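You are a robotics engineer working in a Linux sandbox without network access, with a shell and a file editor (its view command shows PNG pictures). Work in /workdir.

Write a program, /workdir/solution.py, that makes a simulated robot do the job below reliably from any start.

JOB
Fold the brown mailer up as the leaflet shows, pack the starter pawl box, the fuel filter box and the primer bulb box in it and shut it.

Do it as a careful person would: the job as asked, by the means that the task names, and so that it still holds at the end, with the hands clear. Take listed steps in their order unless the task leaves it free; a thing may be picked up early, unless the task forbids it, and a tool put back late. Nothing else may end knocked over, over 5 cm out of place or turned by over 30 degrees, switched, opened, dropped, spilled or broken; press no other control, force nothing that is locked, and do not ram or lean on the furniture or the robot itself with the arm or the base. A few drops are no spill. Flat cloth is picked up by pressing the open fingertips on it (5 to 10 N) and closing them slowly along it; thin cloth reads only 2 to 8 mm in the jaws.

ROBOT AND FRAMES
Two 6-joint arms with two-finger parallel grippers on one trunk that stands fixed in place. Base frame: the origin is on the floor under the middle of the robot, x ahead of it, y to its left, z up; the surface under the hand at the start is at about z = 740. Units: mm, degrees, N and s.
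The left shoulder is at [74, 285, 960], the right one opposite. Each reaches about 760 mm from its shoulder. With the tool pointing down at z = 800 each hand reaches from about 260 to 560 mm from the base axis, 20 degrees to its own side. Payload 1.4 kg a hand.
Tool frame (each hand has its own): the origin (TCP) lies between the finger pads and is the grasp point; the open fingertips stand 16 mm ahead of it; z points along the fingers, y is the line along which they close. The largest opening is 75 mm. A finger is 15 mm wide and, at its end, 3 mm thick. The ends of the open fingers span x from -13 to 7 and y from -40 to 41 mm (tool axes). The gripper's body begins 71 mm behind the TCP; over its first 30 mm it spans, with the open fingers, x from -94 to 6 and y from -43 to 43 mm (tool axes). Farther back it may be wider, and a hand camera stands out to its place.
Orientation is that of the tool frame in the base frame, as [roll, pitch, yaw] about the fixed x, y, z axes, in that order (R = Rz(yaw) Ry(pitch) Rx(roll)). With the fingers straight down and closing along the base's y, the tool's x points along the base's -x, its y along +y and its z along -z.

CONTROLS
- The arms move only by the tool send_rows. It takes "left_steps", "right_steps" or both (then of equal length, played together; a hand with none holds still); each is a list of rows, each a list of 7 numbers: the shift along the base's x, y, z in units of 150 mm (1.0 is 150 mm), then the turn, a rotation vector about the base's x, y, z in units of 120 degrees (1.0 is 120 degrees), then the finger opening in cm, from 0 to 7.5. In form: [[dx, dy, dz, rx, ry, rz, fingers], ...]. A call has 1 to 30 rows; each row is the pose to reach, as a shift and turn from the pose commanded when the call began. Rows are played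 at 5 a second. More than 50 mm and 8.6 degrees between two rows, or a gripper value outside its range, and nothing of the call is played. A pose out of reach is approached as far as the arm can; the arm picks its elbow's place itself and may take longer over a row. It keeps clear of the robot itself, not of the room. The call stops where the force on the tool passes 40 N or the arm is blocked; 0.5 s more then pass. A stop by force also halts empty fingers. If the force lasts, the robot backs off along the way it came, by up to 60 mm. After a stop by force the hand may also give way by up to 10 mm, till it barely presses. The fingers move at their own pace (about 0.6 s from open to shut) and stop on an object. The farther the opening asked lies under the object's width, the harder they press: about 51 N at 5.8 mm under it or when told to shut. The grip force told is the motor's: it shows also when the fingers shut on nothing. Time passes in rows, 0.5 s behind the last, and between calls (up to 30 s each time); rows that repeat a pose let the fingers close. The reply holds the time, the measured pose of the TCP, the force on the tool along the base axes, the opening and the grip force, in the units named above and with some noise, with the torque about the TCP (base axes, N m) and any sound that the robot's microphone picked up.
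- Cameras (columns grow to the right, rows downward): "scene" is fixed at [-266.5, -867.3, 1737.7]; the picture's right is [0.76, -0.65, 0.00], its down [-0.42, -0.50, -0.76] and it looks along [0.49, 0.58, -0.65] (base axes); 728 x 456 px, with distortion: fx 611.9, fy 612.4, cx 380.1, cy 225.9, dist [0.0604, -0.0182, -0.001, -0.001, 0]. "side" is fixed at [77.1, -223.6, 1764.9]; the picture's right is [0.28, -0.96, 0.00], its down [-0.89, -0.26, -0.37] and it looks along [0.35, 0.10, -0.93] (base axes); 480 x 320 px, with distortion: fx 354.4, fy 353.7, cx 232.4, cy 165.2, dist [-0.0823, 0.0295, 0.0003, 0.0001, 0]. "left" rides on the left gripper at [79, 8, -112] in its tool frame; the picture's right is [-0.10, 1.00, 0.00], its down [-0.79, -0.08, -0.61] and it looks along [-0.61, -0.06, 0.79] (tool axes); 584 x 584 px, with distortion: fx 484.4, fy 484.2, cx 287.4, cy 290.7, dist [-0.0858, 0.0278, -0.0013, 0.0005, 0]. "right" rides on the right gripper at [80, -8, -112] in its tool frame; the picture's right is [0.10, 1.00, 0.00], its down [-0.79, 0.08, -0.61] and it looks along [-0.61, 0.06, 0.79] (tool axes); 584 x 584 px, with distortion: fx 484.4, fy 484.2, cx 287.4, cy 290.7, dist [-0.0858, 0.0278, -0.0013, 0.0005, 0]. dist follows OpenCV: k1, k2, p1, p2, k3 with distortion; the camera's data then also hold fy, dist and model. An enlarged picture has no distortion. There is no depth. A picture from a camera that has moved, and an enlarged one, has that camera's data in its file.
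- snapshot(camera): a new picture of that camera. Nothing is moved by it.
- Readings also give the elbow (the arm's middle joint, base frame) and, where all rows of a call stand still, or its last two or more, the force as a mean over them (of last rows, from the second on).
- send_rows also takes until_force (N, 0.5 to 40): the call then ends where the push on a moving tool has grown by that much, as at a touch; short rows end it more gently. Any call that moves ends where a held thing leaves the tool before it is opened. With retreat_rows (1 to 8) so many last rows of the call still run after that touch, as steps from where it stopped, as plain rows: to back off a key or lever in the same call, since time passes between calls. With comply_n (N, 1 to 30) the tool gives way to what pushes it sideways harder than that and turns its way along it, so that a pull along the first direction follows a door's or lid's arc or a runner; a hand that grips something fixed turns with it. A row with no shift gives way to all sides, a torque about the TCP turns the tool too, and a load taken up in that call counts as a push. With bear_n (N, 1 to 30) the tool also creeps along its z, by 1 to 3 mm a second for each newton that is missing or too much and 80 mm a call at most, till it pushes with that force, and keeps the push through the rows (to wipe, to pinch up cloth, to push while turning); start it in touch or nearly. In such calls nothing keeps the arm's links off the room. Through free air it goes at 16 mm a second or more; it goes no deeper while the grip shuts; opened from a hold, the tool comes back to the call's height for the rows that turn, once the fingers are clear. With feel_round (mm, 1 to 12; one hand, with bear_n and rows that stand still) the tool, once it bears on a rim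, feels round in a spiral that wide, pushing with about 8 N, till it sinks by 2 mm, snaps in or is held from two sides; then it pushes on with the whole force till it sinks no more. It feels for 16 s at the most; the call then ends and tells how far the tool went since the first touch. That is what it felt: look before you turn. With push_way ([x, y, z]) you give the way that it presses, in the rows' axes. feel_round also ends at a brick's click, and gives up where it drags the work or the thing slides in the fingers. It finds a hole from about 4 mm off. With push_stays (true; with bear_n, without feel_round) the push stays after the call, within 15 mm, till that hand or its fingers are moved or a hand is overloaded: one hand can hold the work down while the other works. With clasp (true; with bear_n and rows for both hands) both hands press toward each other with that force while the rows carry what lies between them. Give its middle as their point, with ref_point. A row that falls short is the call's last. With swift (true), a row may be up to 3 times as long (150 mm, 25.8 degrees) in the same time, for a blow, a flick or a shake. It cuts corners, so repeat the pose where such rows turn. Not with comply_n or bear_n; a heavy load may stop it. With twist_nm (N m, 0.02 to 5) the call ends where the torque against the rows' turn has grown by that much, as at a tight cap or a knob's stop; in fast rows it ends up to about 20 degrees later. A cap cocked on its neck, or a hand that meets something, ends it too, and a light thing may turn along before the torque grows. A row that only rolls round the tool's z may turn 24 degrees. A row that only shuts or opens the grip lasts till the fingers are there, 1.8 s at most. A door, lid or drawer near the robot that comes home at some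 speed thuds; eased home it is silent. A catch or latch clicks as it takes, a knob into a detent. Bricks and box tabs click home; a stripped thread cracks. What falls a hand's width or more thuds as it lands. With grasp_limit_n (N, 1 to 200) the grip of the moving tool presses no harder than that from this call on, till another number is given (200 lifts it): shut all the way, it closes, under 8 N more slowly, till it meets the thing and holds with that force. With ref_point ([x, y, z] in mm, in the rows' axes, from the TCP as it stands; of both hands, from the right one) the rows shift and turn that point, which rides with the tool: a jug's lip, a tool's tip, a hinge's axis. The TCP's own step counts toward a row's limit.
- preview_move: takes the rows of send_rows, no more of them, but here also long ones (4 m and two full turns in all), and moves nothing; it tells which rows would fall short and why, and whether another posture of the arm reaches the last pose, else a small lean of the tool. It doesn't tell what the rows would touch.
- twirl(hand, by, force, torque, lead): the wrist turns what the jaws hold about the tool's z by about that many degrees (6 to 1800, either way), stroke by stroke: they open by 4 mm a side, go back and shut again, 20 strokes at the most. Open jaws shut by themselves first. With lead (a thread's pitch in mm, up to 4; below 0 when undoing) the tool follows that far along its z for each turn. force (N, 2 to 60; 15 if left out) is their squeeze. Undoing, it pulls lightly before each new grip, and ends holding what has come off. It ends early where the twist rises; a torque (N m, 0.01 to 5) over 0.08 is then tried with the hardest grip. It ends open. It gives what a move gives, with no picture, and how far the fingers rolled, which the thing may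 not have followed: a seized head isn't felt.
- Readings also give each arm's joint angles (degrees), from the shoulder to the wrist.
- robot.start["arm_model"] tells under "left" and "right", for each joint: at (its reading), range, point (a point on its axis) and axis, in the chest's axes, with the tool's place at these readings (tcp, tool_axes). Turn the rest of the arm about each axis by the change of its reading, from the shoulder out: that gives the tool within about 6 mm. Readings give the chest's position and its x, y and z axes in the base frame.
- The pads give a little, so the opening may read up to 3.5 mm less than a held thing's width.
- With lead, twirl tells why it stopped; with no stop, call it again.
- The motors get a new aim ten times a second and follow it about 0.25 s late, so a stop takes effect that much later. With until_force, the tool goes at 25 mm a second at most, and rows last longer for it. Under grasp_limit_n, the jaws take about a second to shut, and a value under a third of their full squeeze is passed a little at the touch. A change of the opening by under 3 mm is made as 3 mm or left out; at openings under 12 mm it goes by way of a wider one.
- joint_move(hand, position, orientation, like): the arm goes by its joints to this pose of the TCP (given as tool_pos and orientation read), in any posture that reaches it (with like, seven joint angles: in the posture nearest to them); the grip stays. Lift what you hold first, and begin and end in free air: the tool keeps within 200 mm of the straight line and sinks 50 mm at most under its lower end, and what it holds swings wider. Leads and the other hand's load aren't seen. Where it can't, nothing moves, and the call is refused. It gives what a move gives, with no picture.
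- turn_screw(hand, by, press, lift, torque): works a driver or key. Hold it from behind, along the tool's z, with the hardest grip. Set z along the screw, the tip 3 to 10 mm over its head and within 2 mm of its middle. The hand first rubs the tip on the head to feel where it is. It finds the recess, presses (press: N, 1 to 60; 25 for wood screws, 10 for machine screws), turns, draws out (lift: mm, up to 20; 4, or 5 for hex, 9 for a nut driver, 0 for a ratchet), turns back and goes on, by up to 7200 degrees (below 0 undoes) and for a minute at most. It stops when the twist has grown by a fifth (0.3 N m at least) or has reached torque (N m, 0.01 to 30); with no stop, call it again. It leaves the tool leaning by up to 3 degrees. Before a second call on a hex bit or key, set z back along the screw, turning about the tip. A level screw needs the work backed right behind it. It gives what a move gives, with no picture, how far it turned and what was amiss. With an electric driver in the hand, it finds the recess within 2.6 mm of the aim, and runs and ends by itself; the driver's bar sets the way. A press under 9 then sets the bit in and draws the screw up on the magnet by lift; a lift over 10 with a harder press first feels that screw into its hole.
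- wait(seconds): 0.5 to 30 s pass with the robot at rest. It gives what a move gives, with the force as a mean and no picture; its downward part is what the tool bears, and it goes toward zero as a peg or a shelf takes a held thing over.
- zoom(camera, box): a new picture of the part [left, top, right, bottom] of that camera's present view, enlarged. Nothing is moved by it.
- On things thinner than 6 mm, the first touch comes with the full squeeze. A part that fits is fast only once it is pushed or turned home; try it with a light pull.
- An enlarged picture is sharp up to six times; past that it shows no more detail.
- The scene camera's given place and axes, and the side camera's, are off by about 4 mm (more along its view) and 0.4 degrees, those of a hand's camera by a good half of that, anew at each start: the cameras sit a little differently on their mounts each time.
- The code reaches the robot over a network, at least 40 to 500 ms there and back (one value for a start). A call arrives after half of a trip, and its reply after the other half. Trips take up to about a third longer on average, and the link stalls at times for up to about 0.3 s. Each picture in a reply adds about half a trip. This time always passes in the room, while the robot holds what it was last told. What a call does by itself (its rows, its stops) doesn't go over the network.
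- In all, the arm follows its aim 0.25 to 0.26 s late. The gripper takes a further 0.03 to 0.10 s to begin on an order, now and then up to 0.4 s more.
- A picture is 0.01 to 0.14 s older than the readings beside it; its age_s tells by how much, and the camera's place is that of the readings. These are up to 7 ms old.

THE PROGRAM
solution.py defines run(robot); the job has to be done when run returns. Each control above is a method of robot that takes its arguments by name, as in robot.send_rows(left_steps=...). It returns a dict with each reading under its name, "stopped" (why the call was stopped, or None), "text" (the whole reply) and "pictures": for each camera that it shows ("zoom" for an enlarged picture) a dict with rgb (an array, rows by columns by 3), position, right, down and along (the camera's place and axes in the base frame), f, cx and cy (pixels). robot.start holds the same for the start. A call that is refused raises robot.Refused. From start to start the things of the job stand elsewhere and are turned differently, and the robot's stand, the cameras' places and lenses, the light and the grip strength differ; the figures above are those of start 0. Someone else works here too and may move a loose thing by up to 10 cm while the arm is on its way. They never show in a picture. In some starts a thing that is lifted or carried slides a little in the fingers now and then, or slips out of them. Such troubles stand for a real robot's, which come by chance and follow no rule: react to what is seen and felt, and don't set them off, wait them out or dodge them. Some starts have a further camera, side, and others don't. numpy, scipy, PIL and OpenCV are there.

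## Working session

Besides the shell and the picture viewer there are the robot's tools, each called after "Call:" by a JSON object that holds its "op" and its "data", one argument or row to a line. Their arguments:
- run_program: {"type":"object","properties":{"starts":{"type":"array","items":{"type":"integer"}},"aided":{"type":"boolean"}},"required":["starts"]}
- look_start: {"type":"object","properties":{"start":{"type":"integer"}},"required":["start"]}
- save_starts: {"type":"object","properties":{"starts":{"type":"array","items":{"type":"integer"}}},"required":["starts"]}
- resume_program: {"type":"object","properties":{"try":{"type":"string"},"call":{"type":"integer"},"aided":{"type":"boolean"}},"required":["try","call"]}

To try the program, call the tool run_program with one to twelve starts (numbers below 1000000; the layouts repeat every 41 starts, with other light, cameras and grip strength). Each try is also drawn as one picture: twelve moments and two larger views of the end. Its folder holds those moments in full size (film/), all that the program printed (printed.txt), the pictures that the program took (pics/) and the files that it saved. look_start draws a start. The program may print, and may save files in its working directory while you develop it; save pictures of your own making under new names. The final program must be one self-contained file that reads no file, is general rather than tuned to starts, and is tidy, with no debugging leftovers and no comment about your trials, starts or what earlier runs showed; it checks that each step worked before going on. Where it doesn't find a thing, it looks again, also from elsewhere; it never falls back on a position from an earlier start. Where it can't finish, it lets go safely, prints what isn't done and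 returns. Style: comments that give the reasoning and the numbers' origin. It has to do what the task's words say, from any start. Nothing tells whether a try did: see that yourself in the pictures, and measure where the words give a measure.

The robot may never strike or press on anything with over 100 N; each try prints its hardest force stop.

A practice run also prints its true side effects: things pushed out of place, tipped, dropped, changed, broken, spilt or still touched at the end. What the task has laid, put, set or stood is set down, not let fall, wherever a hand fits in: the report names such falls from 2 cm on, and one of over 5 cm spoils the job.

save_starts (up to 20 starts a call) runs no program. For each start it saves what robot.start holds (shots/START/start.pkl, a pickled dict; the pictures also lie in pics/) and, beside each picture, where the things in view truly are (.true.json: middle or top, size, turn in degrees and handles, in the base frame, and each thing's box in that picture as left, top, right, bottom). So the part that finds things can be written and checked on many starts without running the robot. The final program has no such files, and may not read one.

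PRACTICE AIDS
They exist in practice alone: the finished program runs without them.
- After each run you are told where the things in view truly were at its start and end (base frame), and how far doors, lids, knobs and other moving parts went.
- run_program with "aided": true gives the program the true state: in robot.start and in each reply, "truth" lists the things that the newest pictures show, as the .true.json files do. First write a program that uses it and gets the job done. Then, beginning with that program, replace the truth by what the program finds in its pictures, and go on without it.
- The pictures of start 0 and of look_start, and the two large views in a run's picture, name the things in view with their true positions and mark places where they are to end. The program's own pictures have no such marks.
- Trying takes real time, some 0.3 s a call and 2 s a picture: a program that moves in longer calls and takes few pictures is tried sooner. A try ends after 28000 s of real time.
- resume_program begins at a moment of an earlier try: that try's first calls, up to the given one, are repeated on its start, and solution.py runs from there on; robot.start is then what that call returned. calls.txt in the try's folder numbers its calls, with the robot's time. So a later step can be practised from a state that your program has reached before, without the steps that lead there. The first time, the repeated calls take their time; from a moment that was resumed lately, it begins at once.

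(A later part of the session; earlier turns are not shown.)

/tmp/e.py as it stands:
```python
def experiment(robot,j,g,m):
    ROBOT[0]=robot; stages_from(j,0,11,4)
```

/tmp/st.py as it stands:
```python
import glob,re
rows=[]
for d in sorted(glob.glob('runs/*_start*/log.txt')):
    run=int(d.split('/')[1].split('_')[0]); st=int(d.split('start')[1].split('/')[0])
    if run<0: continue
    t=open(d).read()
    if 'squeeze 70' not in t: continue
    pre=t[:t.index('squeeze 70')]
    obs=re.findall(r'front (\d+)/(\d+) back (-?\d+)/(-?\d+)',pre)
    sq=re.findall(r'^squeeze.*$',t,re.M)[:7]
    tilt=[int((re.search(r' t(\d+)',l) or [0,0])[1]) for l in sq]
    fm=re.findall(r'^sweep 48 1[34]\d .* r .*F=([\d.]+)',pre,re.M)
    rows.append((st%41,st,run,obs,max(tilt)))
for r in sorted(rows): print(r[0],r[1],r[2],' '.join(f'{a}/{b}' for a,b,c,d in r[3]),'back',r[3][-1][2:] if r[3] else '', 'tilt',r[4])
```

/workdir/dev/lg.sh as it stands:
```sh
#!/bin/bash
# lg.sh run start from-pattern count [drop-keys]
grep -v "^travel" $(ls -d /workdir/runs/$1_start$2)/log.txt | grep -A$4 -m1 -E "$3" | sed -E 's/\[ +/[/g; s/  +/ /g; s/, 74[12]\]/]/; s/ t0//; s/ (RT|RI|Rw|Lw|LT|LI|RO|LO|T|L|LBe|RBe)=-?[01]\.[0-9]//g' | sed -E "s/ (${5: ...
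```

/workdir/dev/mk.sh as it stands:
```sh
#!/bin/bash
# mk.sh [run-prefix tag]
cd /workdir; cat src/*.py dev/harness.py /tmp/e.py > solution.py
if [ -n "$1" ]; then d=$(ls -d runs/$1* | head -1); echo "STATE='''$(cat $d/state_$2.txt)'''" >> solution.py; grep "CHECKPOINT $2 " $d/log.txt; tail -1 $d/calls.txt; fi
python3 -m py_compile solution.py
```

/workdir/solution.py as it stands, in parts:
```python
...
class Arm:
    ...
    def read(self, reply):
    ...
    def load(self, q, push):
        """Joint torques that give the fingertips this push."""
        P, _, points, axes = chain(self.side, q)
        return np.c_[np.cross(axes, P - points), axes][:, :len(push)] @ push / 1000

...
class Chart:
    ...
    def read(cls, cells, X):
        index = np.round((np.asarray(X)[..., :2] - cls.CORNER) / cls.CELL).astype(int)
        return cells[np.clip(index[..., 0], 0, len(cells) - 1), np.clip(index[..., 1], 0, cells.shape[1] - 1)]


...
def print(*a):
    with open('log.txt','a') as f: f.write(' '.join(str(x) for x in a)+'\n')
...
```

Call:
{"op": "run_program", "data": {
  "starts": [232,273,314,355],
  "aided": true
}}

```text
start 232: the program ran to its end; ended at 1110 s after 581 calls; force stops 0; side effects: none; picture: runs/132_start232/film.png
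truly, at the start (base frame, mm): brown mailer middle [455.0, -288.0, 741.0], turned 66.0 degrees; starter pawl box middle [329.0, 135.0, 751.0], turned -26.0 degrees; brown mailer inside top [451.0, -287.0, 743.0], turned 66.0 degrees; fuel filter box middle [461.0, 219.0, 752.0], turned -126.0 degrees; primer bulb box middle [577.0, -500.0, 750.0], turned 122.0 degrees; brown mailer left lid wing middle [250.0, -319.0, 741.0], turned to 0.0 degrees (shut 90.0, open 0.0); brown mailer right lid wing middle [338.0, -117.0, 741.0], turned to 0.0 degrees (shut 90.0, open 0.0); brown mailer lid middle [295.0, -218.0, 741.0], turned to -0.0 degrees (shut 90.0, open 0.0); brown mailer left back ear middle [327.0, -364.0, 741.0], turned to 0.0 degrees (shut 90.0, open 0.0); brown mailer tuck flap middle [219.0, -185.0, 741.0], turned to -0.0 degrees (shut 90.0, open 0.0); brown mailer back wall middle [374.0, -253.0, 741.0], turned to -0.0 degrees (shut 90.0, open 0.0); brown mailer right back ear middle [423.0, -144.0, 741.0], turned to 0.0 degrees (shut 90.0, open 0.0); brown mailer left outer wall middle [403.0, -407.0, 741.0], turned to -0.0 degrees (shut 90.0, open 0.0); brown mailer left wall top middle [389.0, -439.0, 741.0], turned to 0.0 degrees (shut 90.0, open 0.0); brown mailer left inner wall middle [375.0, -471.0, 741.0], turned to 0.0 degrees (shut 90.0, open 0.0); brown mailer right inner wall middle [534.0, -106.0, 741.0], turned to 0.0 degrees (shut 90.0, open 0.0)
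truly, at the end (base frame, mm): brown mailer middle [388.0, -7.0, 741.0], turned -91.0 degrees; starter pawl box middle [397.0, 51.0, 754.0], turned -3.0 degrees; brown mailer inside top [392.0, -7.0, 743.0], turned -91.0 degrees; fuel filter box middle [396.0, 5.0, 755.0], turned 178.0 degrees; primer bulb box middle [396.0, -61.0, 753.0], turned -179.0 degrees; brown mailer right wall top middle [386.0, -102.0, 805.0], turned to 88.9 degrees (shut 90.0, open 0.0); brown mailer left wall top middle [390.0, 89.0, 804.0], turned to 93.7 degrees (shut 90.0, open 0.0); brown mailer right lid wing middle [387.0, -94.0, 779.0], turned to 89.8 degrees (shut 90.0, open 0.0); brown mailer right outer wall middle [386.0, -105.0, 773.0], turned to 89.6 degrees (shut 90.0, open 0.0); brown mailer left lid wing middle [391.0, 81.0, 779.0], turned to 89.0 degrees (shut 90.0, open 0.0); brown mailer left outer wall middle [390.0, 92.0, 773.0], turned to 89.6 degrees (shut 90.0, open 0.0); brown mailer right front ear middle [354.0, -101.0, 772.0], turned to 89.5 degrees (shut 90.0, open 0.0); brown mailer left front ear middle [358.0, 89.0, 772.0], turned to 89.5 degrees (shut 90.0, open 0.0); brown mailer right inner wall middle [386.0, -98.0, 774.0], turned to 90.5 degrees (shut 90.0, open 0.0); brown mailer left inner wall middle [390.0, 85.0, 773.0], turned to 85.7 degrees (shut 90.0, open 0.0); brown mailer right back ear middle [417.0, -102.0, 771.0], turned to 89.5 degrees (shut 90.0, open 0.0)
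truly, parts that move: brown mailer left lid wing turns from 90 (shut) to 0 (open) degrees: 0 at the start, 0 to 165.6 on the way, 89 at the end; brown mailer right lid wing turns from 90 (shut) to 0 (open) degrees: 0 at the start, 0 to 167.7 on the way, 89.8 at the end; brown mailer lid turns from 90 (shut) to 0 (open) degrees: -0 at the start, -15.4 to 91.4 on the way, 91.4 at the end; brown mailer left back ear turns from 90 (shut) to 0 (open) degrees: 0 at the start, -22.7 to 152.4 on the way, 89.5 at the end; brown mailer tuck flap turns from 90 (shut) to 0 (open) degrees: -0 at the start, -1.4 to 125.5 on the way, 88.2 at the end; brown mailer back wall turns from 90 (shut) to 0 (open) degrees: -0 at the start, -0 to 146 on the way, 91 at the end; brown mailer right back ear turns from 90 (shut) to 0 (open) degrees: 0 at the start, -22.7 to 149.8 on the way, 89.5 at the end; brown mailer left outer wall turns from 90 (shut) to 0 (open) degrees: -0 at the start, -0 to 90.4 on the way, 89.6 at the end

start 273: the program ran to its end; ended at 1019 s after 561 calls; force stops 0; side effects: none; picture: runs/132_start273/film.png
truly, at the start (base frame, mm): brown mailer middle [454.0, -288.0, 741.0], turned 66.0 degrees; starter pawl box middle [329.0, 135.0, 751.0], turned -26.0 degrees; brown mailer inside top [451.0, -287.0, 743.0], turned 66.0 degrees; fuel filter box middle [461.0, 219.0, 752.0], turned -126.0 degrees; primer bulb box middle [577.0, -501.0, 750.0], turned 122.0 degrees; brown mailer right lid wing middle [338.0, -117.0, 741.0], turned to 0.0 degrees (shut 90.0, open 0.0); brown mailer lid middle [295.0, -219.0, 741.0], turned to -0.0 degrees (shut 90.0, open 0.0); brown mailer left lid wing middle [250.0, -319.0, 741.0],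 turned to 0.0 degrees (shut 90.0, open 0.0); brown mailer back wall middle [374.0, -253.0, 741.0], turned to -0.0 degrees (shut 90.0, open 0.0); brown mailer left back ear middle [327.0, -364.0, 741.0], turned to 0.0 degrees (shut 90.0, open 0.0); brown mailer tuck flap middle [219.0, -185.0, 741.0], turned to -0.0 degrees (shut 90.0, open 0.0); brown mailer right back ear middle [423.0, -144.0, 741.0], turned to 0.0 degrees (shut 90.0, open 0.0); brown mailer left outer wall middle [402.0, -408.0, 741.0], turned to -0.0 degrees (shut 90.0, open 0.0); brown mailer left wall top middle [388.0, -440.0, 741.0], turned to 0.0 degrees (shut 90.0, open 0.0); brown mailer left inner wall middle [375.0, -471.0, 741.0], turned to 0.0 degrees (shut 90.0, open 0.0); brown mailer right inner wall middle [534.0, -106.0, 741.0], turned to 0.0 degrees (shut 90.0, open 0.0)
truly, at the end (base frame, mm): brown mailer middle [403.0, -8.0, 741.0], turned -96.0 degrees; starter pawl box middle [417.0, 49.0, 754.0], turned -7.0 degrees; brown mailer inside top [407.0, -8.0, 743.0], turned -96.0 degrees; fuel filter box middle [412.0, 2.0, 755.0], turned 173.0 degrees; primer bulb box middle [411.0, -60.0, 753.0], turned 174.0 degrees; brown mailer right wall top middle [394.0, -102.0, 805.0], turned to 89.7 degrees (shut 90.0, open 0.0); brown mailer left wall top middle [413.0, 87.0, 804.0], turned to 93.6 degrees (shut 90.0, open 0.0); brown mailer left front ear middle [381.0, 90.0, 772.0], turned to 89.5 degrees (shut 90.0, open 0.0); brown mailer right lid wing middle [396.0, -95.0, 779.0], turned to 89.5 degrees (shut 90.0, open 0.0); brown mailer right outer wall middle [393.0, -106.0, 773.0], turned to 89.6 degrees (shut 90.0, open 0.0); brown mailer left lid wing middle [413.0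, 79.0, 779.0], turned to 89.7 degrees (shut 90.0, open 0.0); brown mailer left outer wall middle [413.0, 90.0, 773.0], turned to 89.6 degrees (shut 90.0, open 0.0); brown mailer right front ear middle [362.0, -99.0, 772.0], turned to 89.5 degrees (shut 90.0, open 0.0); brown mailer right inner wall middle [394.0, -99.0, 774.0], turned to 89.6 degrees (shut 90.0, open 0.0); brown mailer left inner wall middle [413.0, 83.0, 773.0], turned to 85.7 degrees (shut 90.0, open 0.0); brown mailer right back ear middle [425.0, -105.0, 771.0], turned to 89.5 degrees (shut 90.0, open 0.0)
truly, parts that move: brown mailer right lid wing turns from 90 (shut) to 0 (open) degrees: 0 at the start, -0.1 to 168 on the way, 89.5 at the end; brown mailer lid turns from 90 (shut) to 0 (open) degrees: -0 at the start, -15.1 to 91.4 on the way, 91.4 at the end; brown mailer left lid wing turns from 90 (shut) to 0 (open) degrees: 0 at the start, 0 to 168 on the way, 89.7 at the end; brown mailer back wall turns from 90 (shut) to 0 (open) degrees: -0 at the start, -0 to 145.6 on the way, 91 at the end; brown mailer left back ear turns from 90 (shut) to 0 (open) degrees: 0 at the start, -21.8 to 154.1 on the way, 89.5 at the end; brown mailer tuck flap turns from 90 (shut) to 0 (open) degrees: -0 at the start, -1.4 to 126 on the way, 88.2 at the end; brown mailer right back ear turns from 90 (shut) to 0 (open) degrees: 0 at the start, -21.8 to 152.2 on the way, 89.5 at the end; brown mailer left outer wall turns from 90 (shut) to 0 (open) degrees: -0 at the start, -0 to 90.4 on the way, 89.6 at the end

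start 314: the program ran to its end; ended at 1055 s after 555 calls; force stops 0; side effects: none; picture: runs/132_start314/film.png
truly, at the start (base frame, mm): brown mailer middle [454.0, -288.0, 741.0], turned 66.0 degrees; starter pawl box middle [329.0, 135.0, 751.0], turned -26.0 degrees; brown mailer inside top [451.0, -287.0, 743.0], turned 66.0 degrees; fuel filter box middle [461.0, 219.0, 752.0], turned -126.0 degrees; primer bulb box middle [577.0, -501.0, 750.0], turned 122.0 degrees; brown mailer lid middle [295.0, -219.0, 741.0], turned to -0.0 degrees (shut 90.0, open 0.0); brown mailer left lid wing middle [250.0, -319.0, 741.0], turned to 0.0 degrees (shut 90.0, open 0.0); brown mailer back wall middle [374.0, -253.0, 741.0], turned to -0.0 degrees (shut 90.0, open 0.0); brown mailer left back ear middle [327.0, -364.0, 741.0], turned to 0.0 degrees (shut 90.0, open 0.0); brown mailer tuck flap middle [219.0, -185.0, 741.0], turned to -0.0 degrees (shut 90.0, open 0.0); brown mailer right lid wing middle [338.0, -117.0, 741.0], turned to 0.0 degrees (shut 90.0, open 0.0); brown mailer right back ear middle [423.0, -144.0, 741.0], turned to 0.0 degrees (shut 90.0, open 0.0); brown mailer left outer wall middle [402.0, -408.0, 741.0], turned to -0.0 degrees (shut 90.0, open 0.0); brown mailer left wall top middle [388.0, -440.0, 741.0], turned to 0.0 degrees (shut 90.0, open 0.0); brown mailer left inner wall middle [375.0, -471.0, 741.0], turned to 0.0 degrees (shut 90.0, open 0.0); brown mailer right outer wall middle [506.0, -169.0, 741.0], turned to -0.0 degrees (shut 90.0, open 0.0)
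truly, at the end (base frame, mm): brown mailer middle [386.0, -7.0, 741.0], turned -90.0 degrees; starter pawl box middle [391.0, 46.0, 754.0], turned -1.0 degrees; fuel filter box middle [390.0, 0.0, 755.0], turned 179.0 degrees; primer bulb box middle [394.0, -57.0, 753.0], turned -179.0 degrees; brown mailer right wall top middle [385.0, -103.0, 805.0], turned to 87.8 degrees (shut 90.0, open 0.0); brown mailer left wall top middle [386.0, 88.0, 804.0], turned to 93.7 degrees (shut 90.0, open 0.0); brown mailer right lid wing middle [386.0, -95.0, 779.0], turned to 89.1 degrees (shut 90.0, open 0.0); brown mailer right outer wall middle [385.0, -106.0, 773.0], turned to 89.6 degrees (shut 90.0, open 0.0); brown mailer left lid wing middle [387.0, 80.0, 779.0], turned to 89.0 degrees (shut 90.0, open 0.0); brown mailer left outer wall middle [386.0, 91.0, 773.0], turned to 89.6 degrees (shut 90.0, open 0.0); brown mailer right front ear middle [353.0, -102.0, 772.0], turned to 89.5 degrees (shut 90.0, open 0.0); brown mailer right inner wall middle [385.0, -99.0, 774.0], turned to 91.5 degrees (shut 90.0, open 0.0); brown mailer left front ear middle [354.0, 88.0, 772.0], turned to 89.5 degrees (shut 90.0, open 0.0); brown mailer left inner wall middle [386.0, 84.0, 773.0], turned to 85.6 degrees (shut 90.0, open 0.0); brown mailer right back ear middle [416.0, -103.0, 771.0], turned to 89.5 degrees (shut 90.0, open 0.0); brown mailer left back ear middle [417.0, 87.0, 771.0], turned to 89.5 degrees (shut 90.0, open 0.0)
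truly, parts that move: brown mailer lid turns from 90 (shut) to 0 (open) degrees: -0 at the start, -15.4 to 91.3 on the way, 91.3 at the end; brown mailer left lid wing turns from 90 (shut) to 0 (open) degrees: 0 at the start, 0 to 167.9 on the way, 89 at the end; brown mailer back wall turns from 90 (shut) to 0 (open) degrees: -0 at the start, -0 to 146.7 on the way, 91.1 at the end; brown mailer left back ear turns from 90 (shut) to 0 (open) degrees: 0 at the start, -24.8 to 154.3 on the way, 89.5 at the end; brown mailer tuck flap turns from 90 (shut) to 0 (open) degrees: -0 at the start, -1.4 to 125.3 on the way, 88.3 at the end; brown mailer right lid wing turns from 90 (shut) to 0 (open) degrees: 0 at the start, -4.4 to 166.7 on the way, 89.1 at the end; brown mailer right back ear turns from 90 (shut) to 0 (open) degrees: 0 at the start, -24.8 to 146.7 on the way, 89.5 at the end; brown mailer left outer wall turns from 90 (shut) to 0 (open) degrees: -0 at the start, -0 to 90.4 on the way, 89.6 at the end

start 355: the program ran to its end; ended at 999 s after 569 calls; force stops 0; side effects: none; picture: runs/132_start355/film.png
truly, at the start (base frame, mm): brown mailer middle [454.0, -288.0, 741.0], turned 66.0 degrees; starter pawl box middle [329.0, 135.0, 751.0], turned -26.0 degrees; brown mailer inside top [451.0, -287.0, 743.0], turned 66.0 degrees; fuel filter box middle [461.0, 219.0, 752.0], turned -126.0 degrees; primer bulb box middle [577.0, -501.0, 750.0], turned 122.0 degrees; brown mailer right lid wing middle [338.0, -117.0, 741.0], turned to 0.0 degrees (shut 90.0, open 0.0); brown mailer lid middle [295.0, -219.0, 741.0], turned to -0.0 degrees (shut 90.0, open 0.0); brown mailer back wall middle [374.0, -253.0, 741.0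], turned to -0.0 degrees (shut 90.0, open 0.0); brown mailer left lid wing middle [250.0, -319.0, 741.0], turned to 0.0 degrees (shut 90.0, open 0.0); brown mailer tuck flap middle [219.0, -185.0, 741.0], turned to -0.0 degrees (shut 90.0, open 0.0); brown mailer left back ear middle [327.0, -364.0, 741.0], turned to 0.0 degrees (shut 90.0, open 0.0); brown mailer right back ear middle [423.0, -144.0, 741.0], turned to 0.0 degrees (shut 90.0, open 0.0); brown mailer left outer wall middle [402.0, -408.0, 741.0], turned to -0.0 degrees (shut 90.0, open 0.0); brown mailer left wall top middle [388.0, -440.0, 741.0], turned to 0.0 degrees (shut 90.0, open 0.0); brown mailer right inner wall middle [534.0, -106.0, 741.0], turned to 0.0 degrees (shut 90.0, open 0.0); brown mailer right outer wall middle [506.0, -169.0, 741.0], turned to -0.0 degrees (shut 90.0, open 0.0)
truly, at the end (base frame, mm): brown mailer middle [392.0, -7.0, 741.0], turned -93.0 degrees; starter pawl box middle [405.0, 50.0, 754.0], turned -3.0 degrees; brown mailer inside top [396.0, -7.0, 743.0], turned -93.0 degrees; fuel filter box middle [404.0, 5.0, 755.0], turned 177.0 degrees; primer bulb box middle [401.0, -57.0, 753.0], turned 177.0 degrees; brown mailer right wall top middle [387.0, -102.0, 805.0], turned to 90.4 degrees (shut 90.0, open 0.0); brown mailer left wall top middle [398.0, 88.0, 805.0], turned to 88.0 degrees (shut 90.0, open 0.0); brown mailer right lid wing middle [388.0, -94.0, 779.0], turned to 89.0 degrees (shut 90.0, open 0.0); brown mailer right outer wall middle [387.0, -105.0, 773.0], turned to 89.6 degrees (shut 90.0, open 0.0); brown mailer right front ear middle [355.0, -100.0, 772.0], turned to 89.5 degrees (shut 90.0, open 0.0); brown mailer right inner wall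 middle [387.0, -98.0, 773.0], turned to 88.9 degrees (shut 90.0, open 0.0); brown mailer left lid wing middle [398.0, 80.0, 779.0], turned to 89.1 degrees (shut 90.0, open 0.0); brown mailer left outer wall middle [398.0, 91.0, 773.0], turned to 89.6 degrees (shut 90.0, open 0.0); brown mailer left front ear middle [366.0, 90.0, 772.0], turned to 89.5 degrees (shut 90.0, open 0.0); brown mailer left inner wall middle [398.0, 84.0, 774.0], turned to 91.3 degrees (shut 90.0, open 0.0); brown mailer left back ear middle [429.0, 86.0, 771.0], turned to 89.5 degrees (shut 90.0, open 0.0)
truly, parts that move: brown mailer right lid wing turns from 90 (shut) to 0 (open) degrees: 0 at the start, 0 to 168.3 on the way, 89 at the end; brown mailer lid turns from 90 (shut) to 0 (open) degrees: -0 at the start, -15.7 to 91.3 on the way, 91.3 at the end; brown mailer back wall turns from 90 (shut) to 0 (open) degrees: -0 at the start, -0.1 to 143.8 on the way, 91.1 at the end; brown mailer left lid wing turns from 90 (shut) to 0 (open) degrees: 0 at the start, -0.3 to 167 on the way, 89.1 at the end; brown mailer tuck flap turns from 90 (shut) to 0 (open) degrees: -0 at the start, -1.4 to 123.3 on the way, 88.2 at the end; brown mailer left back ear turns from 90 (shut) to 0 (open) degrees: 0 at the start, -17.1 to 150.6 on the way, 89.5 at the end; brown mailer right back ear turns from 90 (shut) to 0 (open) degrees: 0 at the start, -17.1 to 151.7 on the way, 89.5 at the end; brown mailer left outer wall turns from 90 (shut) to 0 (open) degrees: -0 at the start, -0 to 90.4 on the way, 89.6 at the end
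```

```bash
cd /workdir && python3 /tmp/st.py | grep " 132 "; for s in 232 273 314 355; do echo == $s; grep While runs/132_start$s/log.txt;  dev/lg.sh 132 $s hooked 8 "RO|LO|RT|LBe|RBe|RFe|LFe|RI|LT|LI|F|B|Rw|Lw" 200 | sed -E 's/^lead (\[[^]]*\]|0.0) l//'; done
```

```text
27 232 132 65/64 67/64 back ('58', '56') tilt 3
27 273 132 64/61 66/67 68/67 back ('58', '56') tilt 2
27 314 132 66/65 67/65 back ('58', '57') tilt 2
27 355 132 62/59 68/67 63/67 back ('57', '54') tilt 2
== 232
hooked l [0.6 28.3 146.8] miss [-4.7 -1. -8.5] F[-0.4 0.6 -0.9] o42 M[396, -1] -92.0 L=5.0 T=125.4
 [1.4 14.3 143.7] miss [-3.9 -2.2 -4.8] F[0.2 -0.5 -1.8] o42 M[396, -1] -92.0 L=13.1 T=120.8
 [2.5 4.8 136.6] miss [-5.5 -1.5 -4.1] F[0.1 -1.3 -2.5] o43 M[395, -1] -92.0 L=20.9 T=119.6
 [2.5 -6.8 125.8] miss [-7.4 -4.5 -2.3] F[0.7 -0.8 -3.7] o46 M[393, -1] -92.0 L=31.3 T=117.3
 [2.3 -15.8 105.3] miss [-9.6 -7.8 -8.3] F[-0.5 -0.8 -0.9] o50 M[393, -1] -92.0 L=47.4 T=118.1
 [1.1 -21.1 93.5] miss [-12.9 -8.5 -10.6] F[0.2 0.6 -1.5] o50 M[393, -1] -92.0 L=56.9 T=119.6
 [1.6 -18.3 82.4] miss [-15.3 -1.7 -11.4] F[-0.1 0.2 -0.1] o47 M[399, -2] -91.0 L=66.3 T=122.9
 [4.7 -17.2 77.5] miss [-14.8 6.5 -6.1] F[0.6 0.9 -1.5] o47 M[404, -4] -90.0 L=69.6 T=119.5
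 [11.4 -44.3 74.1] miss [-8.5 -5.1 -8.5] F[-0.9 -2. -0.4] o55 M[388, -7] -91.0 L=79.0 T=99.2
== 273
hooked l [0.6 28.7 146.2] miss [-4.7 -0.7 -9.1] F[-0.3 0.6 -1.3] o42 M[402, -2] -93.0 L=5.7 T=125.9
 [1.3 17.1 143.6] miss [-4. 0.6 -4.9] F[0.3 -0.7 -2.3] o42 M[402, -2] -93.0 L=11.2 T=122.5
 [2.2 6.1 138.2] miss [-5.9 1.7 -2.6] F[0.5 -1.2 -3.5] o43 M[400, -2] -93.0 L=19.0 T=119.8
 [3.1 -7.1 125.5] miss [-7.1 -1.9 -1.6] F[0.7 -0.8 -4.1] o46 M[399, -2] -93.0 L=31.8 T=116.7
 [2.5 -19.6 109.9] miss [-9.3 -8.9 -2.9] F[1.3 0.5 -5. ] o50 M[399, -2] -93.0 L=47.4 T=109.9
 [2.1 -22.6 90.5] miss [-11.6 -10. -9.5] F[0.9 1.6 -3.8] o50 M[404, -3] -93.0 L=63.5 T=111.3
 [1.5 -18.9 79.3] miss [-14.4 -3.3 -12.4] F[-0.1 0.6 -0.7] o47 M[412, -4] -93.0 L=72.6 T=111.2
 [3.9 -16.7 76.4] miss [-14.7 5.6 -7.4] F[-0.2 0.3 0.2] o47 M[421, -5] -92.0 L=74.6 T=102.1
 [9.3 -43. 74.1] miss [-10.3 -5.2 -9.7] F[-0.7 -1.8 0.2] o54 M[402, -9] -96.0 L=80.3 T=98.3
== 314
hooked l [2.6 27. 146.5] miss [-2.7 -2.4 -8.7] F[-0.2 0.5 -1.1] o42 M[392, -4] -90.0 L=6.0 T=125.3
 [3.6 14.8 145. ] miss [-1.7 -1.8 -3.5] F[-0.2 -0.5 -1.5] o42 M[393, -4] -90.0 L=12.9 T=120.3
 [3.8 2.1 138. ] miss [-2.7 -4. -1.8] F[-0.4 -1.1 -2. ] o43 M[392, -4] -90.0 L=22.4 T=116.1
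 [3.8 -8.7 125.9] miss [-3.8 -7.9 -0.3] F[0.4 -0.5 -3.5] o48 M[392, -4] -90.0 L=33.5 T=112.8
 [2.9 -14.8 105.4] miss [-5.7 -9.6 -6.2] F[-0.2 -0.3 -2.1] o52 M[392, -4] -90.0 L=47.9 T=116.9
 [2.1 -19.2 93.9] miss [-8.1 -8.8 -8.2] F[0.5 1.1 -2.7] o49 M[392, -4] -90.0 L=57.2 T=120.5
 [1.5 -18. 82. ] miss [-11. -2.2 -9.4] F[0.1 0.7 -1.1] o46 M[395, -4] -90.0 L=67.1 T=123.8
 [2.5 -18.5 74.3] miss [-12.7 4.6 -7.2] F[0.2 0.5 -0.8] o46 M[398, -4] -90.0 L=72.6 T=121.6
 [8.4 -42.9 74.4] miss [-8.7 -5.6 -8.7] F[-0.5 -1.7 -0.5] o55 M[386, -8] -90.0 L=78.7 T=99.4
== 355
hooked l [1. 28.4 146.8] miss [-4.3 -0.9 -8.4] F[0. 0.6 -1.8] o42 M[397, -5] -94.0 L=5.8 T=123.2
 [1.8 16.4 144. ] miss [-3.5 -0.1 -4.4] F[0.8 -0.2 -3.3] o42 M[397, -4] -94.0 L=12.5 T=119.3
 [2.4 2. 135.4] miss [-5.4 -2.9 -5. ] F[0.1 -1.1 -2.5] o43 M[396, -4] -94.0 L=23.2 T=115.3
 [2.4 -10.1 122.4] miss [-7.4 -8.2 -6.3] F[0.1 -0.9 -2.2] o46 M[395, -5] -94.0 L=36.0 T=111.6
 [2. -18.4 109.1] miss [-9.8 -13.1 -7.5] F[0.6 0.5 -3.5] o50 M[395, -5] -94.0 L=47.3 T=108.7
 [0.5 -21.5 91.3] miss [-13.6 -13.5 -13.1] F[0.4 1.3 -2.5] o50 M[395, -5] -94.0 L=59.8 T=115.1
 [1.8 -16.2 82.1] miss [0. 0. 0.] F[0. 0. 0.] o46 M[405, -6] -93.0 L=67.6 T=117.3
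 [1.8 -16.2 74.4] miss [-7. 7.4 -1.6] F[-0.5 0.2 0.2] o46 M[411, -7] -93.0 L=73.9 T=110.1
 [3. -43.8 69.7] miss [-8.3 -4.1 -7.6] F[-0.5 -2. -0.1] o54 M[393, -7] -93.0 L=82.6 T=96.4
```

```bash
cd /workdir && ls runs/130_start109 runs/125_start109; for r in 12{2,3,4,5,6,7,8,9} 130; do echo "$r: $(wc -l < runs/${r}_start109/calls.txt) $(head -1 runs/${r}_start109/calls.txt | cut -c1-100) | $(grep -m1 OBS runs/${r}_start109/log.txt | cut -c1-170)"; done; ls /tmp/e*.py
```

```text
runs/125_start109:
calls.txt
film
film.png
log.txt
obs.pkl
pics
printed.txt
rec.pkl
solution.py

runs/130_start109:
calls.txt
film
film.png
log.txt
obs.pkl
pics
printed.txt
rec.pkl
solution.py
state_s11.txt
122: 562 1 2.0 s joint_move | OBS 5 t0 [393.    4.2 -90.1] moved [-5.   4.2 -0.1] err [-2.   1.2  0.9] fit 0.033 cpu 0.3 back 90/nan lid -1/-1 tuck -2/-1
123: 558 1 2.0 s joint_move | OBS 5 t0 [392.8   4.  -90.1] moved [-5.2  4.  -0.1] err [-2.2  1.   0.9] fit 0.033 cpu 0.3 back 90/nan lid -1/-1 tuck -2/-1
124: 550 1 2.0 s joint_move | OBS 5 t0 [392.7   4.1 -90.1] moved [-5.3  4.1 -0.1] err [-2.3  1.1  0.9] fit 0.034 cpu 0.3 back 90/nan lid -1/-1 tuck -2/-1
125: 558 1 2.0 s joint_move | OBS 5 t0 [392.9   4.  -90.1] moved [-5.1  4.  -0.1] err [-2.1  1.   0.9] fit 0.033 cpu 0.3 back 90/nan lid -1/-1 tuck -2/-1
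126: 598 1 2.0 s joint_move | OBS 5 t0 [327.1  24.6 -99.9] moved [-70.9  24.6  -9.9] err [-2.9  1.6  1.1] fit 0.028 cpu 0.4 back 90/nan lid 19/19 tuck 67/66
127: 581 1 2.0 s joint_move | OBS 5 t0 [327.   24.6 -99.9] moved [-71.   24.6  -9.9] err [-3.   1.6  1.1] fit 0.027 cpu 0.5 back 90/nan lid 19/19 tuck 67/66
128: 652 1 2.0 s joint_move | OBS 5 t0 [412.   22.3 -88.9] moved [14.  22.3  1.1] err [-2.   2.3  1.1] fit 0.021 cpu 0.4 back 92/91 lid 53/54 tuck 62/61
129: 625 1 2.0 s joint_move | OBS 5 t0 [412.2  22.1 -88.9] moved [14.2 22.1  1.1] err [-1.8  2.1  1.1] fit 0.021 cpu 0.5 back 92/91 lid 53/54 tuck 62/61
130: 641 1 2.0 s joint_move | OBS 5 t0 [412.1  22.1 -88.9] moved [14.1 22.1  1.1] err [-1.9  2.1  1.1] fit 0.021 cpu 0.3 back 92/91 lid 53/54 tuck 62/61
/tmp/e.py
/tmp/ed.py
```

```bash
cd /workdir && for r in 127 130; do sed -n '/^def experiment/,/^STATE/p' runs/${r}_start109/solution.py | cut -c1-200; done; head -3 runs/127_start109/printed.txt; wc -l runs/119_start109/calls.txt; grep -c . runs/127_start109/log.txt; python3 - <<'E'
import pickle
for r in (127,130,122):
    L=pickle.load(open(f'/workdir/runs/{r}_start109/rec.pkl','rb')); n=len(open(f'/workdir/runs/{r}_start109/calls.txt').read().strip().split('\n'))
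    print(r,n-(len(L)-1),L[0][2]['clock'])
E
```

```text
def experiment(robot,j,g,m):
    ROBOT[0]=robot; adopt(j)
    for n,a in g.arms.items():
        a.opening=75; r=j.rest(n); g.jump(n,r.P+5*UP,r.R)
    A=dict(front=90,back=90,lid=0,tuck=55,wingL=88,wingR=88)
    for t in 'LR': A.update({'outer'+t:90,'top'+t:90,'inner'+t:90,'frontear'+t:90,'backear'+t:90})
    j.boxes={}
    j.mailer=Mailer(398,0,-90,A); j.flaps=("back","lid","tuck"); j.look()
    stages_from(j,11,11,2)
STATE='''c%1B=30#%s_Wdy}tu(F7sH`j-NK2_KEzN^yY7R(hN@@y@sHli&j*0Vx1B&xJ;|M4!jvx;zDk>=|niZKT6)Ke(8R`GK4)*!Qz16+{d%35hynQ~a1@9T&bN1P;vv}V9>>W~MdR8eH`+q~i-9ihuYu6z>v~Yu7?fHLD*Dm24^e+@zxG6t|-Wk-ZeXrnfuh1fXK
def experiment(robot,j,g,m):
    ROBOT[0]=robot; adopt(j)
    for n,a in g.arms.items():
        a.opening=75; r=j.rest(n); g.jump(n,r.P+5*UP,r.R)
    A=dict(front=90,back=90,lid=50,tuck=70,wingL=88,wingR=88)
    for t in 'LR': A.update({'outer'+t:90,'top'+t:90,'inner'+t:90,'frontear'+t:90,'backear'+t:90})
    j.boxes={}
    j.mailer=Mailer(398,0,-90,A); j.flaps=("back","lid","tuck"); j.look()
    stages_from(j,11,11,1)
STATE='''c%1B=30#%s_Wdy}tu(F7sH`j-NK2_KEzN^yY7R(hN@@y@sHli&j*0Vx1B&xJ;|M4!jvx;zDk>=|niZKT6)Ke(8R`GK4)*!Qz16+{d%35hynQ~a1@9T&bN1P;vv}V9>>W~MdR8eH`+q~i-9ihuYu6z>v~Yu7?fHLD*Dm24^e+@zxG6t|-Wk-ZeXrnfuh1fXK
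818 runs/119_start109/calls.txt
21
127 556 951.0
130 607 1035.6
122 507 863.5
```

```bash
cd /workdir && sed -n '/^def experiment/,/^STATE/p' runs/127_start109/solution.py | grep -v "^STATE" > /tmp/e.py && cp /tmp/e.py /tmp/e_regain.py && dev/mk.sh 121_start109 s0
```

```text
CHECKPOINT s0 clock 92.8 calls 53
53 92.8 s send_rows
```

Call:
{"op": "resume_program", "data": {
  "try": "119_start109",
  "call": 556,
  "aided": true
}}

```text
start 109: the program ran to its end; ended at 1000 s after 25 calls; force stops 0; side effects: none; picture: runs/133_start109/film.png
truly, at the start (base frame, mm): brown mailer middle [454.0, -288.0, 741.0], turned 66.0 degrees; starter pawl box middle [329.0, 135.0, 751.0], turned -26.0 degrees; brown mailer inside top [451.0, -287.0, 743.0], turned 66.0 degrees; fuel filter box middle [461.0, 219.0, 752.0], turned -126.0 degrees; primer bulb box middle [577.0, -501.0, 750.0], turned 122.0 degrees; brown mailer left back ear middle [327.0, -364.0, 741.0], turned to 0.0 degrees (shut 90.0, open 0.0); brown mailer left lid wing middle [250.0, -319.0, 741.0], turned to 0.0 degrees (shut 90.0, open 0.0); brown mailer back wall middle [374.0, -253.0, 741.0], turned to -0.0 degrees (shut 90.0, open 0.0); brown mailer lid middle [295.0, -219.0, 741.0], turned to -0.0 degrees (shut 90.0, open 0.0); brown mailer left outer wall middle [402.0, -408.0, 741.0], turned to -0.0 degrees (shut 90.0, open 0.0); brown mailer left wall top middle [388.0, -440.0, 741.0], turned to 0.0 degrees (shut 90.0, open 0.0); brown mailer right lid wing middle [338.0, -117.0, 741.0], turned to 0.0 degrees (shut 90.0, open 0.0); brown mailer left inner wall middle [375.0, -471.0, 741.0], turned to 0.0 degrees (shut 90.0, open 0.0); brown mailer tuck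 flap middle [219.0, -185.0, 741.0], turned to -0.0 degrees (shut 90.0, open 0.0); brown mailer left front ear middle [486.0, -433.0, 741.0], turned to -0.0 degrees (shut 90.0, open 0.0); brown mailer right back ear middle [423.0, -144.0, 741.0], turned to 0.0 degrees (shut 90.0, open 0.0)
truly, at the end (base frame, mm): brown mailer left wall top middle [336.0, 120.0, 804.0], turned to 93.4 degrees (shut 90.0, open 0.0); brown mailer left lid wing middle [336.0, 112.0, 779.0], turned to 89.0 degrees (shut 90.0, open 0.0); brown mailer left outer wall middle [337.0, 123.0, 773.0], turned to 89.6 degrees (shut 90.0, open 0.0); brown mailer left inner wall middle [336.0, 116.0, 773.0], turned to 85.9 degrees (shut 90.0, open 0.0); brown mailer right wall top middle [302.0, -68.0, 805.0], turned to 89.1 degrees (shut 90.0, open 0.0); brown mailer lid middle [320.0, 26.0, 802.0], turned to 91.4 degrees (shut 90.0, open 0.0); brown mailer right lid wing middle [305.0, -60.0, 779.0], turned to 89.1 degrees (shut 90.0, open 0.0); brown mailer right outer wall middle [302.0, -71.0, 773.0], turned to 89.6 degrees (shut 90.0, open 0.0); brown mailer right inner wall middle [303.0, -64.0, 774.0], turned to 90.2 degrees (shut 90.0, open 0.0); brown mailer back wall middle [374.0, 16.0, 773.0], turned to 91.0 degrees (shut 90.0, open 0.0); brown mailer front wall middle [263.0, 36.0, 773.0], turned to 89.4 degrees (shut 90.0, open 0.0); brown mailer tuck flap middle [266.0, 36.0, 772.0], turned to 88.1 degrees (shut 90.0, open 0.0)
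truly, parts that move: brown mailer left back ear turns from 90 (shut) to 0 (open) degrees: 0 at the start, 0 to 0 on the way, 0 at the end; brown mailer left lid wing turns from 90 (shut) to 0 (open) degrees: 0 at the start, 0 to 89 on the way, 89 at the end; brown mailer back wall turns from 90 (shut) to 0 (open) degrees: -0 at the start, -0 to 91.2 on the way, 91 at the end; brown mailer lid turns from 90 (shut) to 0 (open) degrees: -0 at the start, -0 to 91.5 on the way, 91.4 at the end; brown mailer left outer wall turns from 90 (shut) to 0 (open) degrees: -0 at the start, -0 to 89.6 on the way, 89.6 at the end; brown mailer left wall top turns from 90 (shut) to 0 (open) degrees: 0 at the start, 0 to 93.4 on the way, 93.4 at the end; brown mailer right lid wing turns from 90 (shut) to 0 (open) degrees: 0 at the start, 0 to 89.1 on the way, 89.1 at the end; brown mailer left inner wall turns from 90 (shut) to 0 (open) degrees: 0 at the start, 0 to 85.9 on the way, 85.9 at the end
```

```bash
cd /workdir && dev/lg.sh 133 109 OBS 22 "RO|LO|RT|LBe|RBe|RFe|LFe|RI|LT|LI|F|B|Rw|Lw" 200 | sed -E 's/^lead (\[[^]]*\]|0.0) l//'
```

```text
OBS 5 [327. 24.6 -99.9] moved [-71. 24.6 -9.9] err [-3. 1.6 1.1] fit 0.027 cpu 0.5 back 90/nan lid 19/19 tuck 67/66
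STAGE 11 shutting the lid clock 952.7
 [4.3 1.5 175.5] miss [-1. -0.1 -0.2] F[0.3 0.1 -0.3] o40 M[330, 23] -101.0 L=20.1 T=68.0
 [5.1 -6.1 159.7] miss [-0.8 -0.2 1.4] F[1. 0.6 -1.8] o45 M[330, 23] -101.0 L=25.7 T=79.3
 [4.9 -11. 141.9] miss [-1.2 -2. 2.4] F[0.8 0.6 -1.6] o49 M[330, 23] -101.0 L=31.1 T=91.6
 [5.6 -10.7 126.5] miss [-0.8 -3.2 4.4] F[1.1 0.8 -2.1] o49 M[330, 23] -101.0 L=36.3 T=105.4
 [7.3 -6. 112.8] miss [1.1 -2.6 6.3] F[1.4 0.9 -2.8] o49 M[333, 21] -100.0 L=42.2 T=117.7
 [7.5 -5.5 111.7] miss [2.7 -2.1 6.9] F[1.2 0.9 -2.6] o49 M[333, 21] -100.0 L=42.8 T=118.9
 [6. -14. 91.] miss [2.8 2.8 0. ] F[-1.8 -0.7 -1.2] o49 M[332, 22] -100.0 L=58.5 T=123.1
 [2.3 -19.8 84.4] miss [-0.4 6.1 2.1] F[-1.8 -1.7 0.9] o47 M[332, 24] -101.0 L=64.2 T=122.9
 [1.2 -21.2 75.6] miss [-3.6 10.8 4.9] F[-0.1 0.7 -1.9] o47 M[332, 24] -101.0 L=70.2 T=122.1
 [3.9 -43. 69.7] miss [-3.8 0.6 -2.1] F[-1.3 -2.8 0.5] o54 M[319, 26] -100.0 L=82.5 T=96.5
 [2.7 -47.5 73.8] miss [-5.9 -5. -6.7] F[-1. -1.2 0.5] o62 M[319, 26] -100.0 L=84.8 T=94.5
 [1.9 -49.6 78.8] miss [-8.6 -6.7 -9.2] F[-0.5 -0.5 0.3] o75 M[319, 26] -100.0 L=85.6 T=93.8
press 6 l [1.7 -49.3 72.6] miss [-3.6 -3. -1.5] F[0.8 0. -4.6] o75 M[319, 26] -100.0 L=91.3 T=88.3
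press 14 l [3.3 -49.8 73. ] miss [-2. -3.5 -1. ] F[0.7 0.3 -13.1] o74 M[319, 26] -100.0 L=91.4 T=88.2
OBS 25 [315.8 27.1 -99.8] moved [-11.2 2.5 0.1] err [-3.2 1.1 0.2] fit 0.026 cpu 0.5 back 91/91 lid 90/91 tuck 90/88
CHECKPOINT s11 clock 1000.0 calls 25
DONE 1000.0
```

```bash
cd /workdir && python3 dev/final.py && cp solution.py bak/solution_v7.py && rm -rf bak/src_v7 && cp -r src bak/src_v7 && wc -l solution.py && grep -nE "note\(|\.log\(|open\(|truth" solution.py | head
```

```text
undefined top self
/workdir/solution.py 2320 lines; longest 140 over 150: 0
2320 solution.py
595:    logs = np.log(rgb + 8)
```

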